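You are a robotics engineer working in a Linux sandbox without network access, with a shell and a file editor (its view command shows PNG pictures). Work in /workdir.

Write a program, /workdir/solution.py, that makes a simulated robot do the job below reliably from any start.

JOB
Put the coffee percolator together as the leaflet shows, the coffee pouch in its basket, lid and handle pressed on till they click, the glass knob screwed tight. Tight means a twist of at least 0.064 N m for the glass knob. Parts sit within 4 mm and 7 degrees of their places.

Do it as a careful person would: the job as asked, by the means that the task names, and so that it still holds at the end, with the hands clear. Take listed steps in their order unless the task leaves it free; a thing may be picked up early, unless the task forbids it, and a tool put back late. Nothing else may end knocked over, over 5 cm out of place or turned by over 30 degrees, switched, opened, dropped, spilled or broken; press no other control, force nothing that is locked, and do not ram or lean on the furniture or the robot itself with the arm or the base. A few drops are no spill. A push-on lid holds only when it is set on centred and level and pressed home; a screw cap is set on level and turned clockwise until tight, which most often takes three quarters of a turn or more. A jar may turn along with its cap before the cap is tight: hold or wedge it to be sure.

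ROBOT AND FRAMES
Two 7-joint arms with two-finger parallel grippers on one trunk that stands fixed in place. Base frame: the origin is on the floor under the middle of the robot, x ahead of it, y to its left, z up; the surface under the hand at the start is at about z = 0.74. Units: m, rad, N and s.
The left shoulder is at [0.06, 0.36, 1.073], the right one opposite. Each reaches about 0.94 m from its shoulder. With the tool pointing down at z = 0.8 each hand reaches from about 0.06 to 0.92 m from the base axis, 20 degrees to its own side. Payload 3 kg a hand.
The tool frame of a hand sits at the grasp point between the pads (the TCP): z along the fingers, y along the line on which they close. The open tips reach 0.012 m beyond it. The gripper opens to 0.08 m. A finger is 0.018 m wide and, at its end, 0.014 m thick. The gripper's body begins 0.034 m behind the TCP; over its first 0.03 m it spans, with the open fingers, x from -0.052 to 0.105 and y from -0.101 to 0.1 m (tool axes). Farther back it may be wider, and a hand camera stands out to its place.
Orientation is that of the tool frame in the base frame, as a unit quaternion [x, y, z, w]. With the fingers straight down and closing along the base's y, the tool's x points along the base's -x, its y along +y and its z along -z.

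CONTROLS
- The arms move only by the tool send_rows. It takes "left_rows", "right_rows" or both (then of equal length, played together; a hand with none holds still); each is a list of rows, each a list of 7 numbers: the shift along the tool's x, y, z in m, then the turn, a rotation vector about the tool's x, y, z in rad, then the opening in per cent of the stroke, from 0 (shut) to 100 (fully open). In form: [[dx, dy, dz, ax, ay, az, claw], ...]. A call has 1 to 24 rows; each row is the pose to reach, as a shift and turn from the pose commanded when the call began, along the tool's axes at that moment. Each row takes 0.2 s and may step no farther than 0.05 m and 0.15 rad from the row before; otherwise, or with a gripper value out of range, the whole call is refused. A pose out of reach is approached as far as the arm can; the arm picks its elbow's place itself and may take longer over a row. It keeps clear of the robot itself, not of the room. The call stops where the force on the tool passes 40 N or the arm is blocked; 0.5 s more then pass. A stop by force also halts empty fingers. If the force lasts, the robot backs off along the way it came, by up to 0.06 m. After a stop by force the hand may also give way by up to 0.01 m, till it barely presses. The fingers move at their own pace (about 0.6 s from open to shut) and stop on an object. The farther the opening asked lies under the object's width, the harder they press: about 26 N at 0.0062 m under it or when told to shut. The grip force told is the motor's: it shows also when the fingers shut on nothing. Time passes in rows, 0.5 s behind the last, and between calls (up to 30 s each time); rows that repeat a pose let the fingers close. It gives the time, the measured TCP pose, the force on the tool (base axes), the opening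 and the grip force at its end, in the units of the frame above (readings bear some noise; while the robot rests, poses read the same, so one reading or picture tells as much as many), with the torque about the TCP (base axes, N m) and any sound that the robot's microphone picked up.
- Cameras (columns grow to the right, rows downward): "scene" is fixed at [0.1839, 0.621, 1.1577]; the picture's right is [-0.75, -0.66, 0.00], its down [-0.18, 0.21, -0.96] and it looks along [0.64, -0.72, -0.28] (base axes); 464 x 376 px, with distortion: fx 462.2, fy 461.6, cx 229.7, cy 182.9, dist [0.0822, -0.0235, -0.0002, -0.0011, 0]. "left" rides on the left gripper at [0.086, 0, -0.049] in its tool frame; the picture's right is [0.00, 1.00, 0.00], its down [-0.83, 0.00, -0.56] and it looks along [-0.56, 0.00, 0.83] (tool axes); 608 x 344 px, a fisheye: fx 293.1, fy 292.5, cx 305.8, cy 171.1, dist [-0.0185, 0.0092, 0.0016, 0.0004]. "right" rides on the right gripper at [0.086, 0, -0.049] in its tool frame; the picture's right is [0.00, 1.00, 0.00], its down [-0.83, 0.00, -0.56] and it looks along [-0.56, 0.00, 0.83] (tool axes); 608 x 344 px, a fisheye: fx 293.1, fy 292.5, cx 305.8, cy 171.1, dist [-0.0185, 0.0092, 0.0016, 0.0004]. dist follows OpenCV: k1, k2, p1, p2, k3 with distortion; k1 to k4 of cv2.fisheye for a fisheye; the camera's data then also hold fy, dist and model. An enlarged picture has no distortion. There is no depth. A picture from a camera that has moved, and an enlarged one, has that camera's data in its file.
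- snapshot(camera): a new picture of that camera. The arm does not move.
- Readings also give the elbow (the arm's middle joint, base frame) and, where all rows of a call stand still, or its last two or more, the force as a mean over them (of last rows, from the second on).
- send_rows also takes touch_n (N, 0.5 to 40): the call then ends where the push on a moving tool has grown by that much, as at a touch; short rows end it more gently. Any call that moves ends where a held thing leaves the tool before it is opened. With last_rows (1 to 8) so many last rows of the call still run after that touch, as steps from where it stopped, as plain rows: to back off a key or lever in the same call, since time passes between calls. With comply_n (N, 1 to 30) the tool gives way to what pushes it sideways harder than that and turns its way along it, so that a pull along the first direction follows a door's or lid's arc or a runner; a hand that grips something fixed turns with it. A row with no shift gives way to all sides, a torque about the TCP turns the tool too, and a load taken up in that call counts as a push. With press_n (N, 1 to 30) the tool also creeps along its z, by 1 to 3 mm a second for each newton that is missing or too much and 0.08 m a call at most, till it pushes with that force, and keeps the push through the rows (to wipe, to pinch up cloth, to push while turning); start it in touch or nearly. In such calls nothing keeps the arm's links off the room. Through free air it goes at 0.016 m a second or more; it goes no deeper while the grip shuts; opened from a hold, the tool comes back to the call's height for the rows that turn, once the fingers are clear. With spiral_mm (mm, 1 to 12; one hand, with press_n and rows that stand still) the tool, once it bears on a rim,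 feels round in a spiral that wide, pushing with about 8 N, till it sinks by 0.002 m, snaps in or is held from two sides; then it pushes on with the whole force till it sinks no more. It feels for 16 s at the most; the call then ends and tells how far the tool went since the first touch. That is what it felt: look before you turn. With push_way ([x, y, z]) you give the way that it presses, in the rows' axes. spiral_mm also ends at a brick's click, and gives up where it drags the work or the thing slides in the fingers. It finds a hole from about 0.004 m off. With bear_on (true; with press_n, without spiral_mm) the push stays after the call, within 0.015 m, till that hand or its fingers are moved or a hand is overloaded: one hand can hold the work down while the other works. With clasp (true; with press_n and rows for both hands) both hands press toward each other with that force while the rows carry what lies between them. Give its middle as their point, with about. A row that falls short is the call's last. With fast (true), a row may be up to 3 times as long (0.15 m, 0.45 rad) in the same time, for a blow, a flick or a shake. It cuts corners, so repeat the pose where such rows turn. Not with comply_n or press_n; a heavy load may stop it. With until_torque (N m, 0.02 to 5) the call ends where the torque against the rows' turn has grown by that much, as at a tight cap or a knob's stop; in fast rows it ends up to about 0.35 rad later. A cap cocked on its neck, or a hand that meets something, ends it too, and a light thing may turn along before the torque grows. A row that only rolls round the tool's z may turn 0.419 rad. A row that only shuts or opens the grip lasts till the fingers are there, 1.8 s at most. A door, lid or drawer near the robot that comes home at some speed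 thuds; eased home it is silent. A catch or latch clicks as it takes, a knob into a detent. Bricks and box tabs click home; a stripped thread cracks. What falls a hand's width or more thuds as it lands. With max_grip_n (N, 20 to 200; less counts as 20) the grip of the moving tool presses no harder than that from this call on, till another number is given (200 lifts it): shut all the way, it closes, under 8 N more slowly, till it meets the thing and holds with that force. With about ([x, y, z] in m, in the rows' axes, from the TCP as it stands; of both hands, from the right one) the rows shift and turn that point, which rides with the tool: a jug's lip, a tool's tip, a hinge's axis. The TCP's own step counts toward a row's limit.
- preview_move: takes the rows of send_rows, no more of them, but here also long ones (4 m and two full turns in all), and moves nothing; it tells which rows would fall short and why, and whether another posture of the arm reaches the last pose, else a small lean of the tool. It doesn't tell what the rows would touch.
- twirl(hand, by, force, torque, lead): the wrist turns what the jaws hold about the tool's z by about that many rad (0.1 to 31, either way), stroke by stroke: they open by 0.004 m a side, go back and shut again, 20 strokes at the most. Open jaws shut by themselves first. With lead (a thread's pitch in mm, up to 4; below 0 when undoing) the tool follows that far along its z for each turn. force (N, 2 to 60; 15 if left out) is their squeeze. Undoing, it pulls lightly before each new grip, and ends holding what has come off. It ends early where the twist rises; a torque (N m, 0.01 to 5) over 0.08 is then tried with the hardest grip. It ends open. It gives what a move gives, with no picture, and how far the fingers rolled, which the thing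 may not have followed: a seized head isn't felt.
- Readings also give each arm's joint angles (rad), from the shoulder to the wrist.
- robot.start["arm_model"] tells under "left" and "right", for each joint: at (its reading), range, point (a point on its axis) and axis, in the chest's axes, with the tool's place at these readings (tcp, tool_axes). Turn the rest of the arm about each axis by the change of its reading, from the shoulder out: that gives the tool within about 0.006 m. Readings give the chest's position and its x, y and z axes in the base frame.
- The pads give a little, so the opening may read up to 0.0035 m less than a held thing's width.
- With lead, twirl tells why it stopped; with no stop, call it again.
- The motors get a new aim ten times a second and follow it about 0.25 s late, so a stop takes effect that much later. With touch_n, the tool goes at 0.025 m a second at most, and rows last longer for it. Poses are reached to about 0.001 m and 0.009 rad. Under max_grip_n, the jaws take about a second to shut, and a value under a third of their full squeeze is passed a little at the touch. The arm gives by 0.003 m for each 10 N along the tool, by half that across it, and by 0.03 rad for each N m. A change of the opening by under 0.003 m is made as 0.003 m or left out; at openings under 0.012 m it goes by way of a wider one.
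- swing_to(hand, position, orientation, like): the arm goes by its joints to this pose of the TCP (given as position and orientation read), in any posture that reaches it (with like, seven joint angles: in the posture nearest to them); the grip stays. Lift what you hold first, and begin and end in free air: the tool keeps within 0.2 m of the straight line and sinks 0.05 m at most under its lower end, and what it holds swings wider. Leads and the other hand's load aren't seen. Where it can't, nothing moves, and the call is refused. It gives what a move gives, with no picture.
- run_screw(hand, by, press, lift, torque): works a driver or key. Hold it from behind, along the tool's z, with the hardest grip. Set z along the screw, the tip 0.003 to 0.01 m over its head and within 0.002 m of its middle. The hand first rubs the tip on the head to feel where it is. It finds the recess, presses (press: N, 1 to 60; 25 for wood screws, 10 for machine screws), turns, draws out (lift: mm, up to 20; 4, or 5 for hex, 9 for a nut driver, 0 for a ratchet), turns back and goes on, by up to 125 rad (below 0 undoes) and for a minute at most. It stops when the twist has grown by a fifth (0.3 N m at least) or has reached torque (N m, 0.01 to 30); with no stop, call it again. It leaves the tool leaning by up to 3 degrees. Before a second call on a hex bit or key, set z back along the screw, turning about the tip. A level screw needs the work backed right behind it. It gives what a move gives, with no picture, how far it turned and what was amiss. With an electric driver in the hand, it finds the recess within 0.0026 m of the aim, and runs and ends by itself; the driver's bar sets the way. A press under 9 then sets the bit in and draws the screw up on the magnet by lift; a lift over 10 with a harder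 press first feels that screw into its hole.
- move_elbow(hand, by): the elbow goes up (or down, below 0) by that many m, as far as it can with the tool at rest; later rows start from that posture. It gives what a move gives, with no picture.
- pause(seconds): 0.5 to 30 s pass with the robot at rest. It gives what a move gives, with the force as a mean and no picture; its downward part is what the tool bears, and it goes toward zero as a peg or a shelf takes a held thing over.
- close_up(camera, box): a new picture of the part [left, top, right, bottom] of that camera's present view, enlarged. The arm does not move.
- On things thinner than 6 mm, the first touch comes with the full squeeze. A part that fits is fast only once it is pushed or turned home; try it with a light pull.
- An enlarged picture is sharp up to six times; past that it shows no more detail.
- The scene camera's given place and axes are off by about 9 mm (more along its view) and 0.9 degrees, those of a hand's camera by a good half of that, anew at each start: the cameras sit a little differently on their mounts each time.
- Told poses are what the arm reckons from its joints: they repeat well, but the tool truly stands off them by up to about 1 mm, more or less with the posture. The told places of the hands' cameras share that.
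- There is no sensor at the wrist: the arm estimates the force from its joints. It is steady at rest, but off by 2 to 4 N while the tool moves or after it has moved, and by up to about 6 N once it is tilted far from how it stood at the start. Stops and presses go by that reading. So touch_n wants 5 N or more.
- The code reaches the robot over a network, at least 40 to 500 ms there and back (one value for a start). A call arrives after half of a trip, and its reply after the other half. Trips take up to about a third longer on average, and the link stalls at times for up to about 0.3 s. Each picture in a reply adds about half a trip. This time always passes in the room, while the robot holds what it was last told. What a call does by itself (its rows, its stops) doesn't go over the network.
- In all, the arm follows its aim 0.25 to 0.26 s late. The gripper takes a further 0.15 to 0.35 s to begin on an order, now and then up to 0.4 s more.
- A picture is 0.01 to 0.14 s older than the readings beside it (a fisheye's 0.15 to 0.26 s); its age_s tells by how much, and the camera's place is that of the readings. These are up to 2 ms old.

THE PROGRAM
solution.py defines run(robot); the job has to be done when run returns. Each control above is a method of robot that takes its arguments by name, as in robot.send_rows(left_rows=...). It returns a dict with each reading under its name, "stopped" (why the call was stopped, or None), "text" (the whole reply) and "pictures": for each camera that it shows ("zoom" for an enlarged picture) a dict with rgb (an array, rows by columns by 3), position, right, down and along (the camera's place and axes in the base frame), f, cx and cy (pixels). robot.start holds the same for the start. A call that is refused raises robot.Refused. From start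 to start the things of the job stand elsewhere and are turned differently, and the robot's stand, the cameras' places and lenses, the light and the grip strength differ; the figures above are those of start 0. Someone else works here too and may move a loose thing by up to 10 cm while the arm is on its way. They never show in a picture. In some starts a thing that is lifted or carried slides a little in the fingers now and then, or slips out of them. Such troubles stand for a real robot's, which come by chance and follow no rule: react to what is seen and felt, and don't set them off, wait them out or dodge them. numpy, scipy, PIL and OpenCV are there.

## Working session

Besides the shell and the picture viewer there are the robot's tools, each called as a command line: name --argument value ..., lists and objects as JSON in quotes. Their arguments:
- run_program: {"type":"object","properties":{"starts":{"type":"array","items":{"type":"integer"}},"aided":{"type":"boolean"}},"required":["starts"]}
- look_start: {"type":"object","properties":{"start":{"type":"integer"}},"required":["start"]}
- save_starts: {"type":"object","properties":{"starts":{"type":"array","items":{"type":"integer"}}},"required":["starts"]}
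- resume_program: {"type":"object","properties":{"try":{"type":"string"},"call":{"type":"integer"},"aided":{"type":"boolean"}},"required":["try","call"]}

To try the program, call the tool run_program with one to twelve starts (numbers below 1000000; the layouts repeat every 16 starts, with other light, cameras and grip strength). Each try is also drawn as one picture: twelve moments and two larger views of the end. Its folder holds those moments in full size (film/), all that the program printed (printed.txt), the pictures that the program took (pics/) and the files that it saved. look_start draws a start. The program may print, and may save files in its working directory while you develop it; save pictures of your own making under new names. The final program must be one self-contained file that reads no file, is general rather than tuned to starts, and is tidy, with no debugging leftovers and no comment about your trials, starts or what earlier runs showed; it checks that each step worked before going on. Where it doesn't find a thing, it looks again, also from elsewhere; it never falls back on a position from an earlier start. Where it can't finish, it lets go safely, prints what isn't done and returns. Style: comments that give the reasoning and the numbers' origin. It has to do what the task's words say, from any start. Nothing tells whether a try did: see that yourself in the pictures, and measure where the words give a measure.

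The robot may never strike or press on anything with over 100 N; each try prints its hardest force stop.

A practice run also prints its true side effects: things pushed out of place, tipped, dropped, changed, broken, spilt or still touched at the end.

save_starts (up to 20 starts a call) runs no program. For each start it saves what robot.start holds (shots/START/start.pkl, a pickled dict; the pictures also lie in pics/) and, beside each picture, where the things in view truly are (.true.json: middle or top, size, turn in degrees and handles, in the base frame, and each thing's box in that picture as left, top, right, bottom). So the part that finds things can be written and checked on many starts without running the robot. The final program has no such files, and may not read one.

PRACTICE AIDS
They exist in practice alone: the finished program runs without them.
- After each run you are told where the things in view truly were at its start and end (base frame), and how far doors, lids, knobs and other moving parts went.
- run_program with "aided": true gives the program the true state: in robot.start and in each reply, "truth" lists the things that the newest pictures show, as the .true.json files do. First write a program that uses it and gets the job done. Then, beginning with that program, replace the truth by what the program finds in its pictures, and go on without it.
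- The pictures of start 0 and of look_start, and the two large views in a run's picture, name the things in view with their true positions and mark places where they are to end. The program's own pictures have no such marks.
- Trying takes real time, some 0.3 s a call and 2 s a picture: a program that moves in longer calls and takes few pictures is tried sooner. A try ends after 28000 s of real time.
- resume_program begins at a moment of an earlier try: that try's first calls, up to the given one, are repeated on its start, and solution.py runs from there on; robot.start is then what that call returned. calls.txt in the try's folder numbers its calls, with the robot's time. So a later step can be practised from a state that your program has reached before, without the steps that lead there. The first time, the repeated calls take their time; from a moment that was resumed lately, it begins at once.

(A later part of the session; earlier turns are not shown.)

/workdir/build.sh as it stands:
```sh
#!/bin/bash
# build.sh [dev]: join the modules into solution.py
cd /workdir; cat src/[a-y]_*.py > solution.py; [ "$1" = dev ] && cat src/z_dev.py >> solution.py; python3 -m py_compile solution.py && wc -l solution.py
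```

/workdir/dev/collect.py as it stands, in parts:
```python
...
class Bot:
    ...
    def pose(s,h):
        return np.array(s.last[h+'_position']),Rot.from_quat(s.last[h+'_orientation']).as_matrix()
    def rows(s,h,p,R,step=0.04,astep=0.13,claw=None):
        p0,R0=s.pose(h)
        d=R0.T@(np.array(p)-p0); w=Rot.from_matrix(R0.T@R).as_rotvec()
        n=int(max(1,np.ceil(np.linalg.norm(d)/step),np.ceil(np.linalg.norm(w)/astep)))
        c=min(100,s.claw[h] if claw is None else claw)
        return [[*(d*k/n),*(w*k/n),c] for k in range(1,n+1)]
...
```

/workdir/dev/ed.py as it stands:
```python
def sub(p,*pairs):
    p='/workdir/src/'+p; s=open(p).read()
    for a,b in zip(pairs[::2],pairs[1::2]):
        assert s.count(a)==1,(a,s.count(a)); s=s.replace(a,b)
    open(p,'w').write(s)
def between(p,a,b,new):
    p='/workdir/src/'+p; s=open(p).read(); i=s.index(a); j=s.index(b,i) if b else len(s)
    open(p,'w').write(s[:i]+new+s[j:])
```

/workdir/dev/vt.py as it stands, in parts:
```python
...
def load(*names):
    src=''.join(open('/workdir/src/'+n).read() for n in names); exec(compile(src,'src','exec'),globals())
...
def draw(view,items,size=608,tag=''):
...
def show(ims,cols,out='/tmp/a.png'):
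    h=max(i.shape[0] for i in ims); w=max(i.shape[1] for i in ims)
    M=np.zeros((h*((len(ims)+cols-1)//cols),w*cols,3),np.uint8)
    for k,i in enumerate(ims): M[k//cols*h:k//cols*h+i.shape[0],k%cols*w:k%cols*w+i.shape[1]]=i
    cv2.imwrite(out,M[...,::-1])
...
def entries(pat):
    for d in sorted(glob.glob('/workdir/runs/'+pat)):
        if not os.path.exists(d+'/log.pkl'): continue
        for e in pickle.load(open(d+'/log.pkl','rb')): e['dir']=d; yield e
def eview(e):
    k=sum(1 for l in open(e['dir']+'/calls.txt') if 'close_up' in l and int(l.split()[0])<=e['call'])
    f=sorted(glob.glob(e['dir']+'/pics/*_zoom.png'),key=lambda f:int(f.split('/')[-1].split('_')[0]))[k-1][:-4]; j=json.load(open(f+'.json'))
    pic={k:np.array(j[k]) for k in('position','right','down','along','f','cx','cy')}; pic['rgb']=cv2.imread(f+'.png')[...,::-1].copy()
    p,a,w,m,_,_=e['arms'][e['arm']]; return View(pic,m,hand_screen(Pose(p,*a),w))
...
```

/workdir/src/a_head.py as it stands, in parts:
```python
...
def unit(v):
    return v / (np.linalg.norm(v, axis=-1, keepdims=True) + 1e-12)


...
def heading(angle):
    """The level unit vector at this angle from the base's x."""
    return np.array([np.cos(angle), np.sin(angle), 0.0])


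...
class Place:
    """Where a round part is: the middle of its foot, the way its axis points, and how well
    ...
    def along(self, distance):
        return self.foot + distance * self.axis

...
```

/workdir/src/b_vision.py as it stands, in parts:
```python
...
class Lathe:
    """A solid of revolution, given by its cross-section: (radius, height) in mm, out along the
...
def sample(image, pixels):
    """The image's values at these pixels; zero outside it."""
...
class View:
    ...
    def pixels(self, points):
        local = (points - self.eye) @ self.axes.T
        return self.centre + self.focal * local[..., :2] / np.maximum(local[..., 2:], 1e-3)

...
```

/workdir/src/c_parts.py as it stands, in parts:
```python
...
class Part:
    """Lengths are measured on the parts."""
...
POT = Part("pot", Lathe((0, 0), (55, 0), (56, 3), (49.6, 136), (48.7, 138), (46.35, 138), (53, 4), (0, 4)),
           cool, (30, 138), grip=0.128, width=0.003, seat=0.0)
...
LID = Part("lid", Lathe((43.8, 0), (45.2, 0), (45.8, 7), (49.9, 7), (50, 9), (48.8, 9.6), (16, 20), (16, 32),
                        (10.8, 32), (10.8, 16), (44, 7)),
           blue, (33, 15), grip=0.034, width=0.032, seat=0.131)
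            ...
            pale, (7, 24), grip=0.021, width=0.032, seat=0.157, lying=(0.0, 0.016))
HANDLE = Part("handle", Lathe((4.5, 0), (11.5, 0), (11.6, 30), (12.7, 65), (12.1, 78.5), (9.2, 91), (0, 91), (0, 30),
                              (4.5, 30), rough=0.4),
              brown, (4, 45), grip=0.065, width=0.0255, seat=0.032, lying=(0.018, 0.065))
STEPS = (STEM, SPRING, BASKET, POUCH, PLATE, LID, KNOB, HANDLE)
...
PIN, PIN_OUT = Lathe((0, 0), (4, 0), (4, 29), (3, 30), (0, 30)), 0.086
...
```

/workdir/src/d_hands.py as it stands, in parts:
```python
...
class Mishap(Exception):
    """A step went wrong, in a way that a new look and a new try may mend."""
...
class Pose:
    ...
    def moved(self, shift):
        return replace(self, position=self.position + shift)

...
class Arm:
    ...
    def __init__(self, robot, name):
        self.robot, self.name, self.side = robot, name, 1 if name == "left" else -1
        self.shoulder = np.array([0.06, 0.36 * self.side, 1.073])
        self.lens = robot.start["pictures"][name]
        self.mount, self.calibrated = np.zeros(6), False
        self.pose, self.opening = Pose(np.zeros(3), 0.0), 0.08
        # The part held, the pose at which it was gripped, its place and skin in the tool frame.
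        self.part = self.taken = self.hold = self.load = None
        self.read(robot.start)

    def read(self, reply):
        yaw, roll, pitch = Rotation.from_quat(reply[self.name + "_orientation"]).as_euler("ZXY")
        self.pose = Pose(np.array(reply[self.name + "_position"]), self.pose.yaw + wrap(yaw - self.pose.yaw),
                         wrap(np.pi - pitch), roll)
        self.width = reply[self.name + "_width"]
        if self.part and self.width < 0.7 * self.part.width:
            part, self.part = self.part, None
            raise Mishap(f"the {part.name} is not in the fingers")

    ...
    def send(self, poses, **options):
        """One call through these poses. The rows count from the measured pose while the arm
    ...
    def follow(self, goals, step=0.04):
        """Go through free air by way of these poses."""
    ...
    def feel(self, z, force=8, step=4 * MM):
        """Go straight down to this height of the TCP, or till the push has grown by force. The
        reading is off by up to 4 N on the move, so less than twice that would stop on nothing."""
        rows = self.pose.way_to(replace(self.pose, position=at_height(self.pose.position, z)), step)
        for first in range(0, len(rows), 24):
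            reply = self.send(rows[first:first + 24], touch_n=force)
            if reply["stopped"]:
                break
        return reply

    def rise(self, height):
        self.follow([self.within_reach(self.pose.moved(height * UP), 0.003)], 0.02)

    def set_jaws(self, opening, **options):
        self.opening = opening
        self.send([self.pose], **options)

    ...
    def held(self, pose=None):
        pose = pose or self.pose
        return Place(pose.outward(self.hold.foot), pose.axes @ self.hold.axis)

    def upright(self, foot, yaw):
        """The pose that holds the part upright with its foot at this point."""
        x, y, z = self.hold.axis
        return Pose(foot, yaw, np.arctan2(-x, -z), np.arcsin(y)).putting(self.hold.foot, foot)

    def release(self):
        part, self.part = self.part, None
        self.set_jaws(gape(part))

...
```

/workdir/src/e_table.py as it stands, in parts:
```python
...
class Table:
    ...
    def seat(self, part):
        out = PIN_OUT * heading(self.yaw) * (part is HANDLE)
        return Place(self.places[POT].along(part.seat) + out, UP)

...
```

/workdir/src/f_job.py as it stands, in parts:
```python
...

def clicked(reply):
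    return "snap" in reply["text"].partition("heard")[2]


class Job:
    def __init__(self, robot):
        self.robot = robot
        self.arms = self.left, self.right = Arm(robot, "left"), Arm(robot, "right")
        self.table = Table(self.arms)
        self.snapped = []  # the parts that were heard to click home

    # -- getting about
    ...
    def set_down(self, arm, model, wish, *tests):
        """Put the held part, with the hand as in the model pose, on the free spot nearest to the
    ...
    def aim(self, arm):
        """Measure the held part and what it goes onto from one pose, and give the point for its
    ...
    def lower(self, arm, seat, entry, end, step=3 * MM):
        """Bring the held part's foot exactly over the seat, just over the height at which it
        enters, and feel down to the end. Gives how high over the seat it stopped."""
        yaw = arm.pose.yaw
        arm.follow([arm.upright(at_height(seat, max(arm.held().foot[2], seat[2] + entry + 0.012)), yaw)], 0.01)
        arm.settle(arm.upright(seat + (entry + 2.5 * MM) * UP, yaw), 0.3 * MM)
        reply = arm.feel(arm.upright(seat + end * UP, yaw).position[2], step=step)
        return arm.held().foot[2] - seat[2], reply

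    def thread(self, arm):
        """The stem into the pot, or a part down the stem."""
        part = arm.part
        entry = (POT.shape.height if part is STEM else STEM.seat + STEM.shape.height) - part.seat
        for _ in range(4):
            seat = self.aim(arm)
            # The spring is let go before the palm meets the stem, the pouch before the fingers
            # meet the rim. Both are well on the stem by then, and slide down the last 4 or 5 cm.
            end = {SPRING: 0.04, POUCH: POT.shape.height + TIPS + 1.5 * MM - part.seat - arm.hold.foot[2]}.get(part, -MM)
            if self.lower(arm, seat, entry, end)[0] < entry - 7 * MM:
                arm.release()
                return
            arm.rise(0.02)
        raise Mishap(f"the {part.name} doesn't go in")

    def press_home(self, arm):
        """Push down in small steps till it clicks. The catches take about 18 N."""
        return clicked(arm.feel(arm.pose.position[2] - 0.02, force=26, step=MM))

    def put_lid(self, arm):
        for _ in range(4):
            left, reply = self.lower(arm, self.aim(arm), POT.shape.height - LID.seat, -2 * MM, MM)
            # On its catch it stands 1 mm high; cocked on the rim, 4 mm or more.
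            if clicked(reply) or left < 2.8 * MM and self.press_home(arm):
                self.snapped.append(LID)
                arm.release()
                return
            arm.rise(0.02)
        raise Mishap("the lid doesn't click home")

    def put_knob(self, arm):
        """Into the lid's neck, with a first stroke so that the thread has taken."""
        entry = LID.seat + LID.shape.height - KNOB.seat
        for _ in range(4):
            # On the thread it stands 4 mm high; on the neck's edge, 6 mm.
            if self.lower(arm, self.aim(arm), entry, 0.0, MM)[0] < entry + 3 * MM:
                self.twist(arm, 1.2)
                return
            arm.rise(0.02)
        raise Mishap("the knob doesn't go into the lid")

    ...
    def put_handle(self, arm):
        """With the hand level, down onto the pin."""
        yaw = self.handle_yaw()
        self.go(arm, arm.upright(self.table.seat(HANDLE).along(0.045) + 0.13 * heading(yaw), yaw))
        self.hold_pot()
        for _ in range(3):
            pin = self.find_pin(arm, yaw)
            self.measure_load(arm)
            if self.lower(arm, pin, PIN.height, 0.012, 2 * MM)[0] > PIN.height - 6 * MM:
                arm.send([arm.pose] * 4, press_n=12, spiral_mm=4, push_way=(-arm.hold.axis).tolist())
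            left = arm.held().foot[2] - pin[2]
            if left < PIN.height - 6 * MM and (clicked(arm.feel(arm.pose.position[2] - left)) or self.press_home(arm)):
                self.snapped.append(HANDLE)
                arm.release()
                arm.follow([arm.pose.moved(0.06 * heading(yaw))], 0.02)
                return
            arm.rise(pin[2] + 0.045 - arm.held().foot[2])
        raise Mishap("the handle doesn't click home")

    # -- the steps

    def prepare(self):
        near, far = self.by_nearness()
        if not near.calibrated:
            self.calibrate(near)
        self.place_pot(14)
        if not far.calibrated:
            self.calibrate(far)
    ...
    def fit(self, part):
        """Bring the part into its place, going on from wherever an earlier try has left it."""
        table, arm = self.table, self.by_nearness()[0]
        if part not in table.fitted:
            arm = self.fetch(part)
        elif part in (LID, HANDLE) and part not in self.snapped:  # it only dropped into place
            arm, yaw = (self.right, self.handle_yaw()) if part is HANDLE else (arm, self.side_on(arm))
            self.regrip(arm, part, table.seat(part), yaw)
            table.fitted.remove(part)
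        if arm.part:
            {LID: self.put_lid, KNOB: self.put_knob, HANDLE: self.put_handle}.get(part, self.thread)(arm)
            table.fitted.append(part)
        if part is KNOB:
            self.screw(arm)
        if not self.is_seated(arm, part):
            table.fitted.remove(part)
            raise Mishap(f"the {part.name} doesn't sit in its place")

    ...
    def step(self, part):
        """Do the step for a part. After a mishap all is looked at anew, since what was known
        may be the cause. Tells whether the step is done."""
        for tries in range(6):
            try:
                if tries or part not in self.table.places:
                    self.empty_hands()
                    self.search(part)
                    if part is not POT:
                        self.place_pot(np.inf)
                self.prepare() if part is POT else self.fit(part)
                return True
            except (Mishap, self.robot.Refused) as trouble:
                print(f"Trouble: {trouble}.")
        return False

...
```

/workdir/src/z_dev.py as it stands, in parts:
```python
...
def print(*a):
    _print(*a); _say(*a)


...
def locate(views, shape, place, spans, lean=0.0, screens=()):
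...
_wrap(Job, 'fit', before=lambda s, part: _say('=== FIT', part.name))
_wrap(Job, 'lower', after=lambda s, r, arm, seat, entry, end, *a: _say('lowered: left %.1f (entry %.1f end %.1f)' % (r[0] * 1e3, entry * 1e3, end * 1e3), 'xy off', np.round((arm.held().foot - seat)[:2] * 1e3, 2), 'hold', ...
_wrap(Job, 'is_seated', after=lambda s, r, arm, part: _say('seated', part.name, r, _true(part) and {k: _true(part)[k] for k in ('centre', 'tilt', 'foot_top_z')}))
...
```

```bash
cd /workdir && cat > /tmp/t30.py <<'E'
exec(open('/workdir/dev/vt.py').read())
E=[e for e in entries('021_*') if e['who']=='measure_load' and e['name']=='handle']
ims=[]
for e in E:
    v=eview(e); g=Place(*e['place']); c=np.array(e['truth']['centre'])
    for lean in (0.04,0.01,0):
        r=locate([v],HANDLE.shape,g,(8*MM,8*MM,.01),lean)
        print(e['dir'][-1],lean,'m%.2f'%r.match,'foot err',np.round((r.foot-(c-.0455*UP))*1e3,1),'top err',np.round((r.along(.091)-(c+.0455*UP))*1e3,1))
    ims.append(draw(v,[(HANDLE.shape,r)],750))
show(ims[:2],2)
E
python3 /tmp/t30.py
```

```text
0 0.04 m0.80 foot err [-1.2 -2.5 -1.8] top err [ 0.1 -0.2 -1.8]
0 0.01 m0.81 foot err [-1.1 -2.4 -1.8] top err [ 0.1 -0.2 -1.8]
0 0 m0.69 foot err [ 0.3 -0.3 -2.8] top err [ 0.2  0.5 -2.8]
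1 0.04 m0.78 foot err [ 0.1 -4.8 -2.1] top err [ 0.2 -1.4 -2.2]
1 0.01 m0.77 foot err [-0.3 -1.5 -2.9] top err [ 0.4 -1.  -2.9]
1 0 m0.76 foot err [-0.3 -0.8 -3.1] top err [ 0.4 -0.9 -3.1]
2 0.04 m0.81 foot err [-2.2 -3.8 -2.6] top err [-1.2 -1.4 -2.7]
2 0.01 m0.80 foot err [-1.3 -2.6 -2.7] top err [-1.1 -1.4 -2.7]
2 0 m0.70 foot err [-0.9 -1.8 -2.1] top err [-1.1 -1.9 -2.1]
3 0.04 m0.87 foot err [-0.  -4.9 -2.4] top err [-0.1 -2.6 -2.4]
3 0.01 m0.88 foot err [-0.  -4.8 -2.2] top err [-0.1 -2.8 -2.3]
3 0 m0.75 foot err [-0.1 -1.2 -3.8] top err [ 0.3 -1.5 -3.8]
5 0.04 m0.90 foot err [-0.4 -4.6 -2.4] top err [ 0.6 -2.2 -2.5]
5 0.01 m0.90 foot err [-0.3 -4.5 -2.3] top err [ 0.6 -2.3 -2.4]
5 0 m0.74 foot err [ 1.2 -2.  -3.6] top err [ 0.8 -1.4 -3.6]
```

View /tmp/a.png

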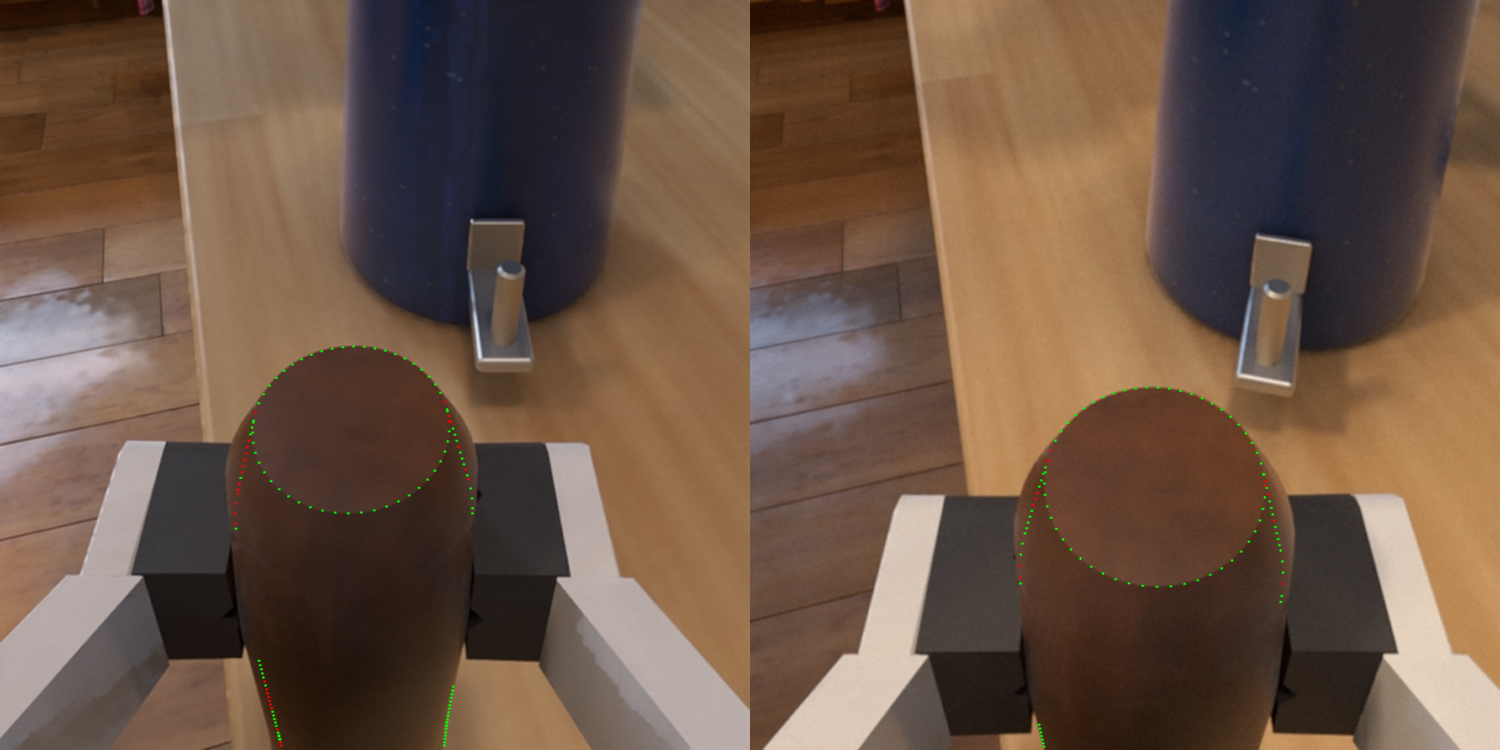

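```bash
cd /workdir && cat > /tmp/t31.py <<'E'
exec(open('/workdir/dev/vt.py').read())
E=[e for e in entries('021_*') if e['who']=='find' and e['name']=='handle' and e['found'][2]>.7]
print(len(E))
ims=[]
prof=[]
for e in E:
    v=eview(e); p=Place(*e['found'][:2])
    # rectify onto the plane through the axis that faces the eye
    side=unit(np.cross(p.axis,v.eye-p.along(.045)))
    zs=np.arange(-8,99,.1)*MM; rs=np.arange(-17,17,.1)*MM
    P=p.foot+zs[None,:,None]*p.axis+rs[:,None,None]*side
    im=sample(v.picture['rgb'],v.pixels(P)).copy()
    for sg in (1,-1):
        pts=np.array([[(z/MM+8)*10,(sg*r/MM+17)*10] for r,z in HANDLE.shape.section]).astype(np.int32)
        for q in pts: cv2.circle(im,tuple(q.tolist()),2,(0,255,0),-1)
    ims.append(im)
show([ims[k] for k in (1,2,3,5)],1)
E
python3 /tmp/t31.py
```

```text
15
```

View /tmp/a.png

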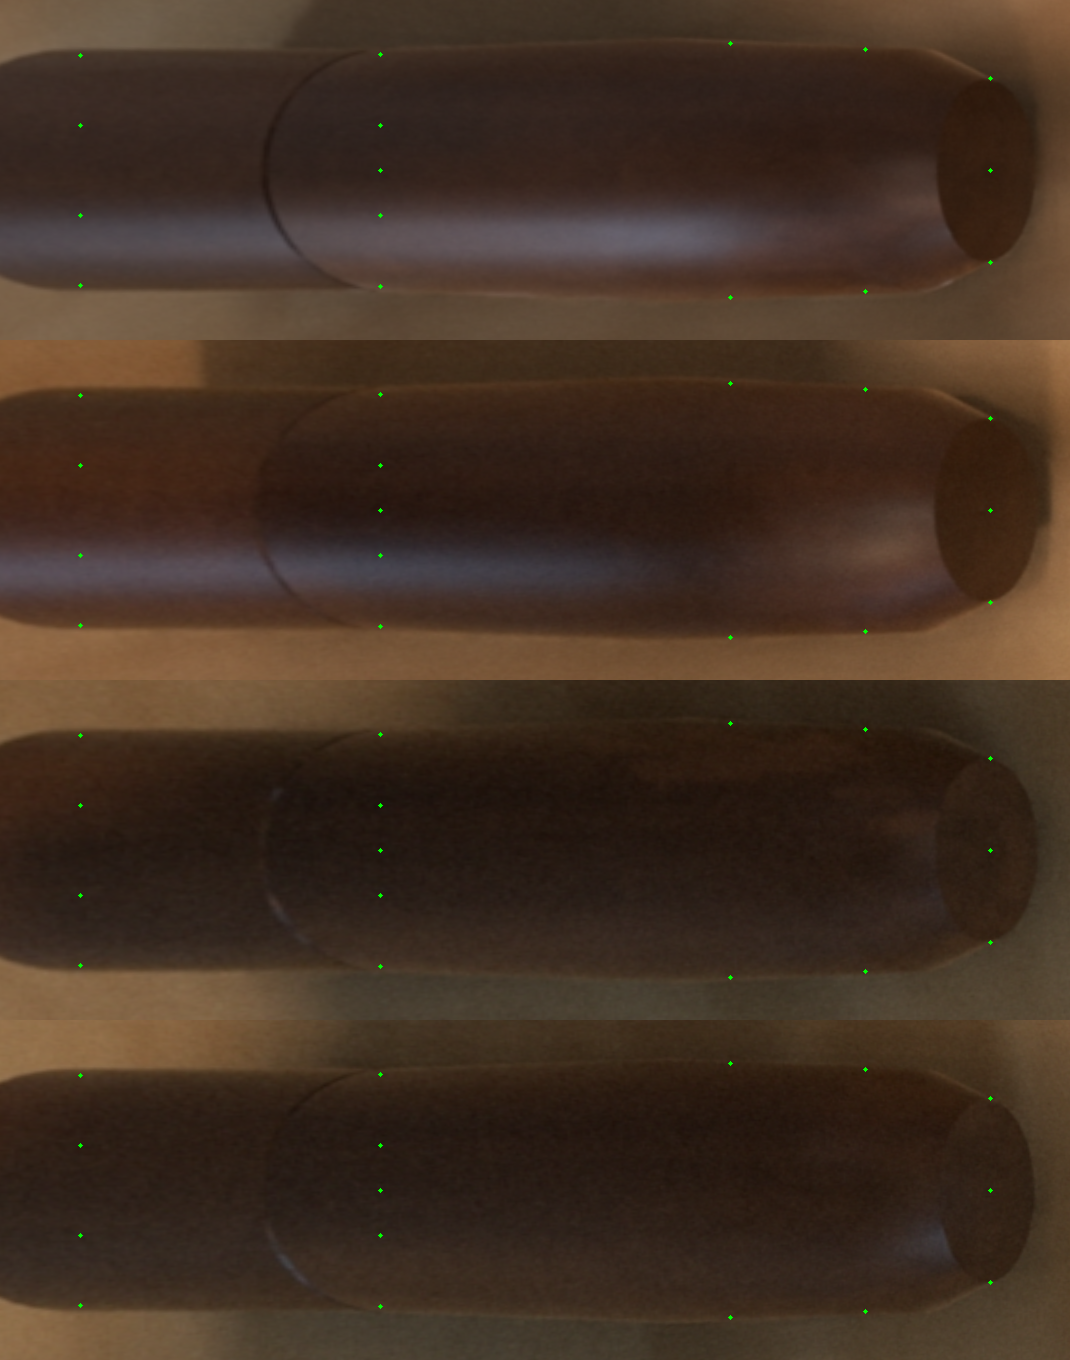

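```bash
cd /workdir && cat > /tmp/t32.py <<'E'
exec(open('/workdir/dev/vt.py').read())
H=[(e,eview(e)) for e in entries('021_*') if e['who']=='measure_load' and e['name']=='handle']
T=[(e,eview(e)) for e in entries('021_*') if e['who']=='find' and e['name']=='handle' and e['found'][2]>.7][:8]
for rt,zs,zw,zb in ((9.2,85.5,61,30),(9,85,61,30),(9,86,61,31),(9,85,60,29),(8.9,85,61,31)):
    S=Lathe((4.5,0),(12,0),(12,zb),(13,zw),(12,zs),(rt,91),(0,91),(0,30),(4.5,30))
    print(rt,zs,zw,zb)
    for e,v in H:
        g=Place(*e['place']); c=np.array(e['truth']['centre'])
        r=locate([v],S,g,(8*MM,8*MM,.01),0.04)
        print('  ',e['dir'][-1],'m%.2f'%r.match,'foot err',np.round((r.foot-(c-.0455*UP))*1e3,1),'top err',np.round((r.along(.091)-(c+.0455*UP))*1e3,1))
    o=[]
    for e,v in T:
        g=Place(*e['found'][:2]); c=np.array(e['truth']['centre'])
        r=locate([v],S,g,(5*MM,5*MM,0),0.08); o.append('%.2f %.1f'%(r.match,(r.along(.0455)-c)@r.axis*1e3))
    print('   table',o)
E
python3 /tmp/t32.py
```

```text
9.2 85.5 61 30
   0 m0.90 foot err [-0.7 -0.5 -2.4] top err [ 0.2  0.2 -2.4]
   1 m0.90 foot err [ 0.9 -3.7 -2.5] top err [ 0.2 -1.2 -2.5]
   2 m0.86 foot err [-1.6 -2.  -3.3] top err [-1.  -1.  -3.3]
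   3 m0.88 foot err [ 0.6 -2.7 -3.2] top err [ 0.1 -2.  -3.2]
   5 m0.93 foot err [ 0.2 -2.4 -3.1] top err [ 0.8 -1.7 -3.2]
   table ['0.84 -1.6', '0.73 -1.7', '0.79 -1.3', '0.69 -0.5', '0.79 -1.9', '0.72 -1.7', '0.70 -1.6', '0.69 -0.5']
9 85 61 30
   0 m0.92 foot err [-0.6 -0.1 -1.4] top err [ 0.  -0.5 -1.4]
   1 m0.88 foot err [ 1.  -2.3 -1.8] top err [ 0.1 -1.7 -1.8]
   2 m0.88 foot err [-1.2 -1.3 -2.5] top err [-1.3 -1.6 -2.5]
   3 m0.91 foot err [ 0.7 -2.5 -2.3] top err [-0.1 -2.8 -2.3]
   5 m0.93 foot err [ 0.3 -2.1 -2.2] top err [ 0.6 -2.5 -2.2]
   table ['0.92 -1.5', '0.76 -1.8', '0.82 -1.3', '0.74 -0.4', '0.84 -1.9', '0.78 -1.6', '0.72 -1.5', '0.73 -0.4']
9 86 61 31
   0 m0.83 foot err [-0.7 -0.2 -1.5] top err [ 0.  -0.4 -1.5]
   1 m0.78 foot err [ 0.9 -2.2 -2. ] top err [ 0.1 -1.6 -2. ]
   2 m0.78 foot err [-1.1 -1.3 -2.6] top err [-1.2 -1.5 -2.6]
   3 m0.85 foot err [ 0.7 -2.5 -2.4] top err [-0.1 -2.7 -2.4]
   5 m0.87 foot err [ 0.3 -2.1 -2.4] top err [ 0.6 -2.4 -2.4]
   table ['0.88 -1.5', '0.73 -1.8', '0.79 -1.3', '0.70 -0.4', '0.82 -1.9', '0.78 -1.6', '0.73 -1.5', '0.72 -0.4']
9 85 60 29
   0 m0.92 foot err [-0.6 -0.  -1.4] top err [ 0.  -0.5 -1.4]
   1 m0.88 foot err [ 1.  -2.4 -1.8] top err [ 0.1 -1.7 -1.8]
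   2 m0.88 foot err [-1.1 -1.1 -2.5] top err [-1.3 -1.6 -2.5]
   3 m0.91 foot err [ 0.7 -2.4 -2.3] top err [-0.1 -2.8 -2.3]
   5 m0.93 foot err [ 0.3 -2.  -2.2] top err [ 0.6 -2.5 -2.2]
   table ['0.92 -1.5', '0.78 -1.7', '0.80 -1.3', '0.74 -0.4', '0.83 -1.9', '0.77 -1.6', '0.73 -1.5', '0.73 -0.4']
8.9 85 61 31
   0 m0.92 foot err [-0.6 -0.  -1. ] top err [-0.  -0.8 -1. ]
   1 m0.89 foot err [ 1.  -1.6 -1.5] top err [ 0.  -1.9 -1.5]
   2 m0.86 foot err [-0.9 -0.9 -2.2] top err [-1.4 -1.8 -2.2]
   3 m0.90 foot err [ 0.7 -2.4 -2. ] top err [-0.2 -3.1 -2. ]
   5 m0.93 foot err [ 0.3 -2.  -1.9] top err [ 0.5 -2.8 -1.9]
   table ['0.91 -1.4', '0.76 -1.7', '0.81 -1.3', '0.73 -0.4', '0.84 -1.9', '0.79 -1.6', '0.74 -1.4', '0.73 -0.4']
```

```bash
cd /workdir && grep -ho "heard: [a-z, ]*" runs/021_*/dev.txt runs/019_*/printed.txt | sed 's/ stopped.*//' | sort | uniq -c; python3 - <<'E'
exec(open('dev/ed.py').read())
sub('c_parts.py','''HANDLE = Part("handle", Lathe((4.5, 0), (11.5, 0), (11.6, 30), (12.7, 65), (12.1, 78.5), (9.2, 91), (0, 91), (0, 30),
                              (4.5, 30), rough=0.4),
              brown, (4, 45), grip=0.065, width=0.0255, seat=0.032, lying=(0.018, 0.065))''',
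'''HANDLE = Part("handle", Lathe((4.5, 0), (12, 0), (12, 28), (13, 58.5), (12, 83.5), (9, 89.5), (0, 89.5), (0, 30),
                              (4.5, 30)),
              brown, (4, 45), grip=0.0635, width=0.0255, seat=0.032, lying=(0.018, 0.0635))''')
sub('d_hands.py','''        self.part = self.taken = self.hold = self.load = None
''','''        self.part = self.taken = self.hold = self.load = None
        self.clicked = False  # whether a catch has been heard to take
''','''        self.width = reply[self.name + "_width"]
''','''        self.width = reply[self.name + "_width"]
        self.clicked |= "snap" in reply["text"].partition("heard")[2]
''')
sub('f_job.py','''def clicked(reply):
    return "snap" in reply["text"].partition("heard")[2]


''','','''        self.snapped = []  # the parts that were heard to click home
''','''
    def clicked(self):
        return self.left.clicked or self.right.clicked
''','''        reply = arm.feel(arm.upright(seat + end * UP, yaw).position[2], step=step)
        return arm.held().foot[2] - seat[2], reply
''','''        arm.feel(arm.upright(seat + end * UP, yaw).position[2], step=step)
        return arm.held().foot[2] - seat[2]
''','''entry, end)[0] <''','''entry, end) <''','''entry, 0.0, MM)[0] <''','''entry, 0.0, MM) <''',
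'''        return clicked(arm.feel(arm.pose.position[2] - 0.02, force=26, step=MM))
''','''        if not self.clicked():
            arm.feel(arm.pose.position[2] - 0.03, force=26, step=MM)
        return self.clicked()
''','''            left, reply = self.lower(arm, self.aim(arm), POT.shape.height - LID.seat, -2 * MM, MM)
''','''            left = self.lower(arm, self.aim(arm), POT.shape.height - LID.seat, -2 * MM, MM)
''','''            if clicked(reply) or left < 2.8 * MM and self.press_home(arm):
                self.snapped.append(LID)
''','''            if self.clicked() or left < 2.8 * MM and self.press_home(arm):
''','''elif part in (LID, HANDLE) and part not in self.snapped:''','''elif part in (LID, HANDLE) and not self.clicked():''',
'''        for tries in range(6):
            try:
                if tries or''','''        self.left.clicked = self.right.clicked = False
        for tries in range(12):
            try:
                if tries or''')
between('f_job.py','''            if self.lower(arm, pin, PIN.height''','''    # -- the steps''','''            if self.lower(arm, pin, PIN.height, 0.0, 2 * MM) > PIN.height - 6 * MM:
                arm.send([arm.pose] * 4, press_n=12, spiral_mm=4, push_way=(-arm.hold.axis).tolist())
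            if arm.held().foot[2] - pin[2] < PIN.height - 6 * MM:
                break
            arm.rise(pin[2] + 0.045 - arm.held().foot[2])
        else:
            raise Mishap("the handle doesn't go onto the pin")
        # The smooth wood slides in the grip at about 20 N, so the shut fingers press on its top.
        over = arm.pose.moved((HANDLE.shape.height + arm.hold.foot[0] + 0.02) * UP)
        arm.release()
        if not self.clicked():
            arm.follow([over], 0.02)
            arm.set_jaws(0.0)
            self.press_home(arm)
        arm.follow([over, over.moved(0.06 * heading(yaw))], 0.02)
        if not self.clicked():
            raise Mishap("the handle doesn't click home")

''')
sub('f_job.py','''            if arm.part:
                self.set_down(arm, arm.taken, arm.taken.position, lambda after: True)
''','''            try:
                if arm.part:
                    self.set_down(arm, arm.taken, arm.taken.position, lambda after: True)
            except Mishap:  # it is gone, or it rests on something: more moves would only drag it
                arm.part = None
''')
sub('z_dev.py','(r[0] * 1e3, entry','(r * 1e3, entry')
sub('d_hands.py','''            reply = self.send(rows[first:first + 24], touch_n=force)
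            if reply["stopped"]:
                break
        return reply
''','''            if self.send(rows[first:first + 24], touch_n=force)["stopped"]:
                break
''')
E
grep -n "feel(" src/*.py; python3 -c "
import pickle;print(pickle.load(open('shots/0/start.pkl','rb'))['text'][:300])"; ./build.sh dev
```

```text
      1 heard: pop
     15 heard: snap
      4 heard: snap 
      1 heard: thud
src/d_hands.py:196:    def feel(self, z, force=8, step=4 * MM):
src/f_job.py:43:            arm.feel(z)
src/f_job.py:206:        arm.feel(berth.position[2] - MM)
src/f_job.py:287:        arm.feel(arm.upright(seat + end * UP, yaw).position[2], step=step)
src/f_job.py:308:            arm.feel(arm.pose.position[2] - 0.03, force=26, step=MM)
src/f_job.py:383:        arm.feel(touch().position[2] - 4 * MM, step=2 * MM)
clock: 0.0
left_position: [0.5977, 0.3002, 1.1016]
left_orientation: [-0.001, 1.0, 0.0, 0.0]
left_force: [0.0, 0.0, 0.0]
left_torque: [0.0, 0.0, 0.0]
left_width: 0.0801
left_finger_force: 0.1
left_joint angles: [0.066, -0.042, 0.044, 2.039, 0.002, 1.145, 0.112]
left_elbow: [0.1291, 0.352, 1.3919]
ri
1696 solution.py
```

```bash
cd /workdir && sed -i 's/arm.feel(arm.pose.position\[2\] - 0.03, force=26/arm.feel(arm.pose.position[2] - 0.04, force=26/' src/f_job.py && ./build.sh dev
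```

```text
1696 solution.py
```

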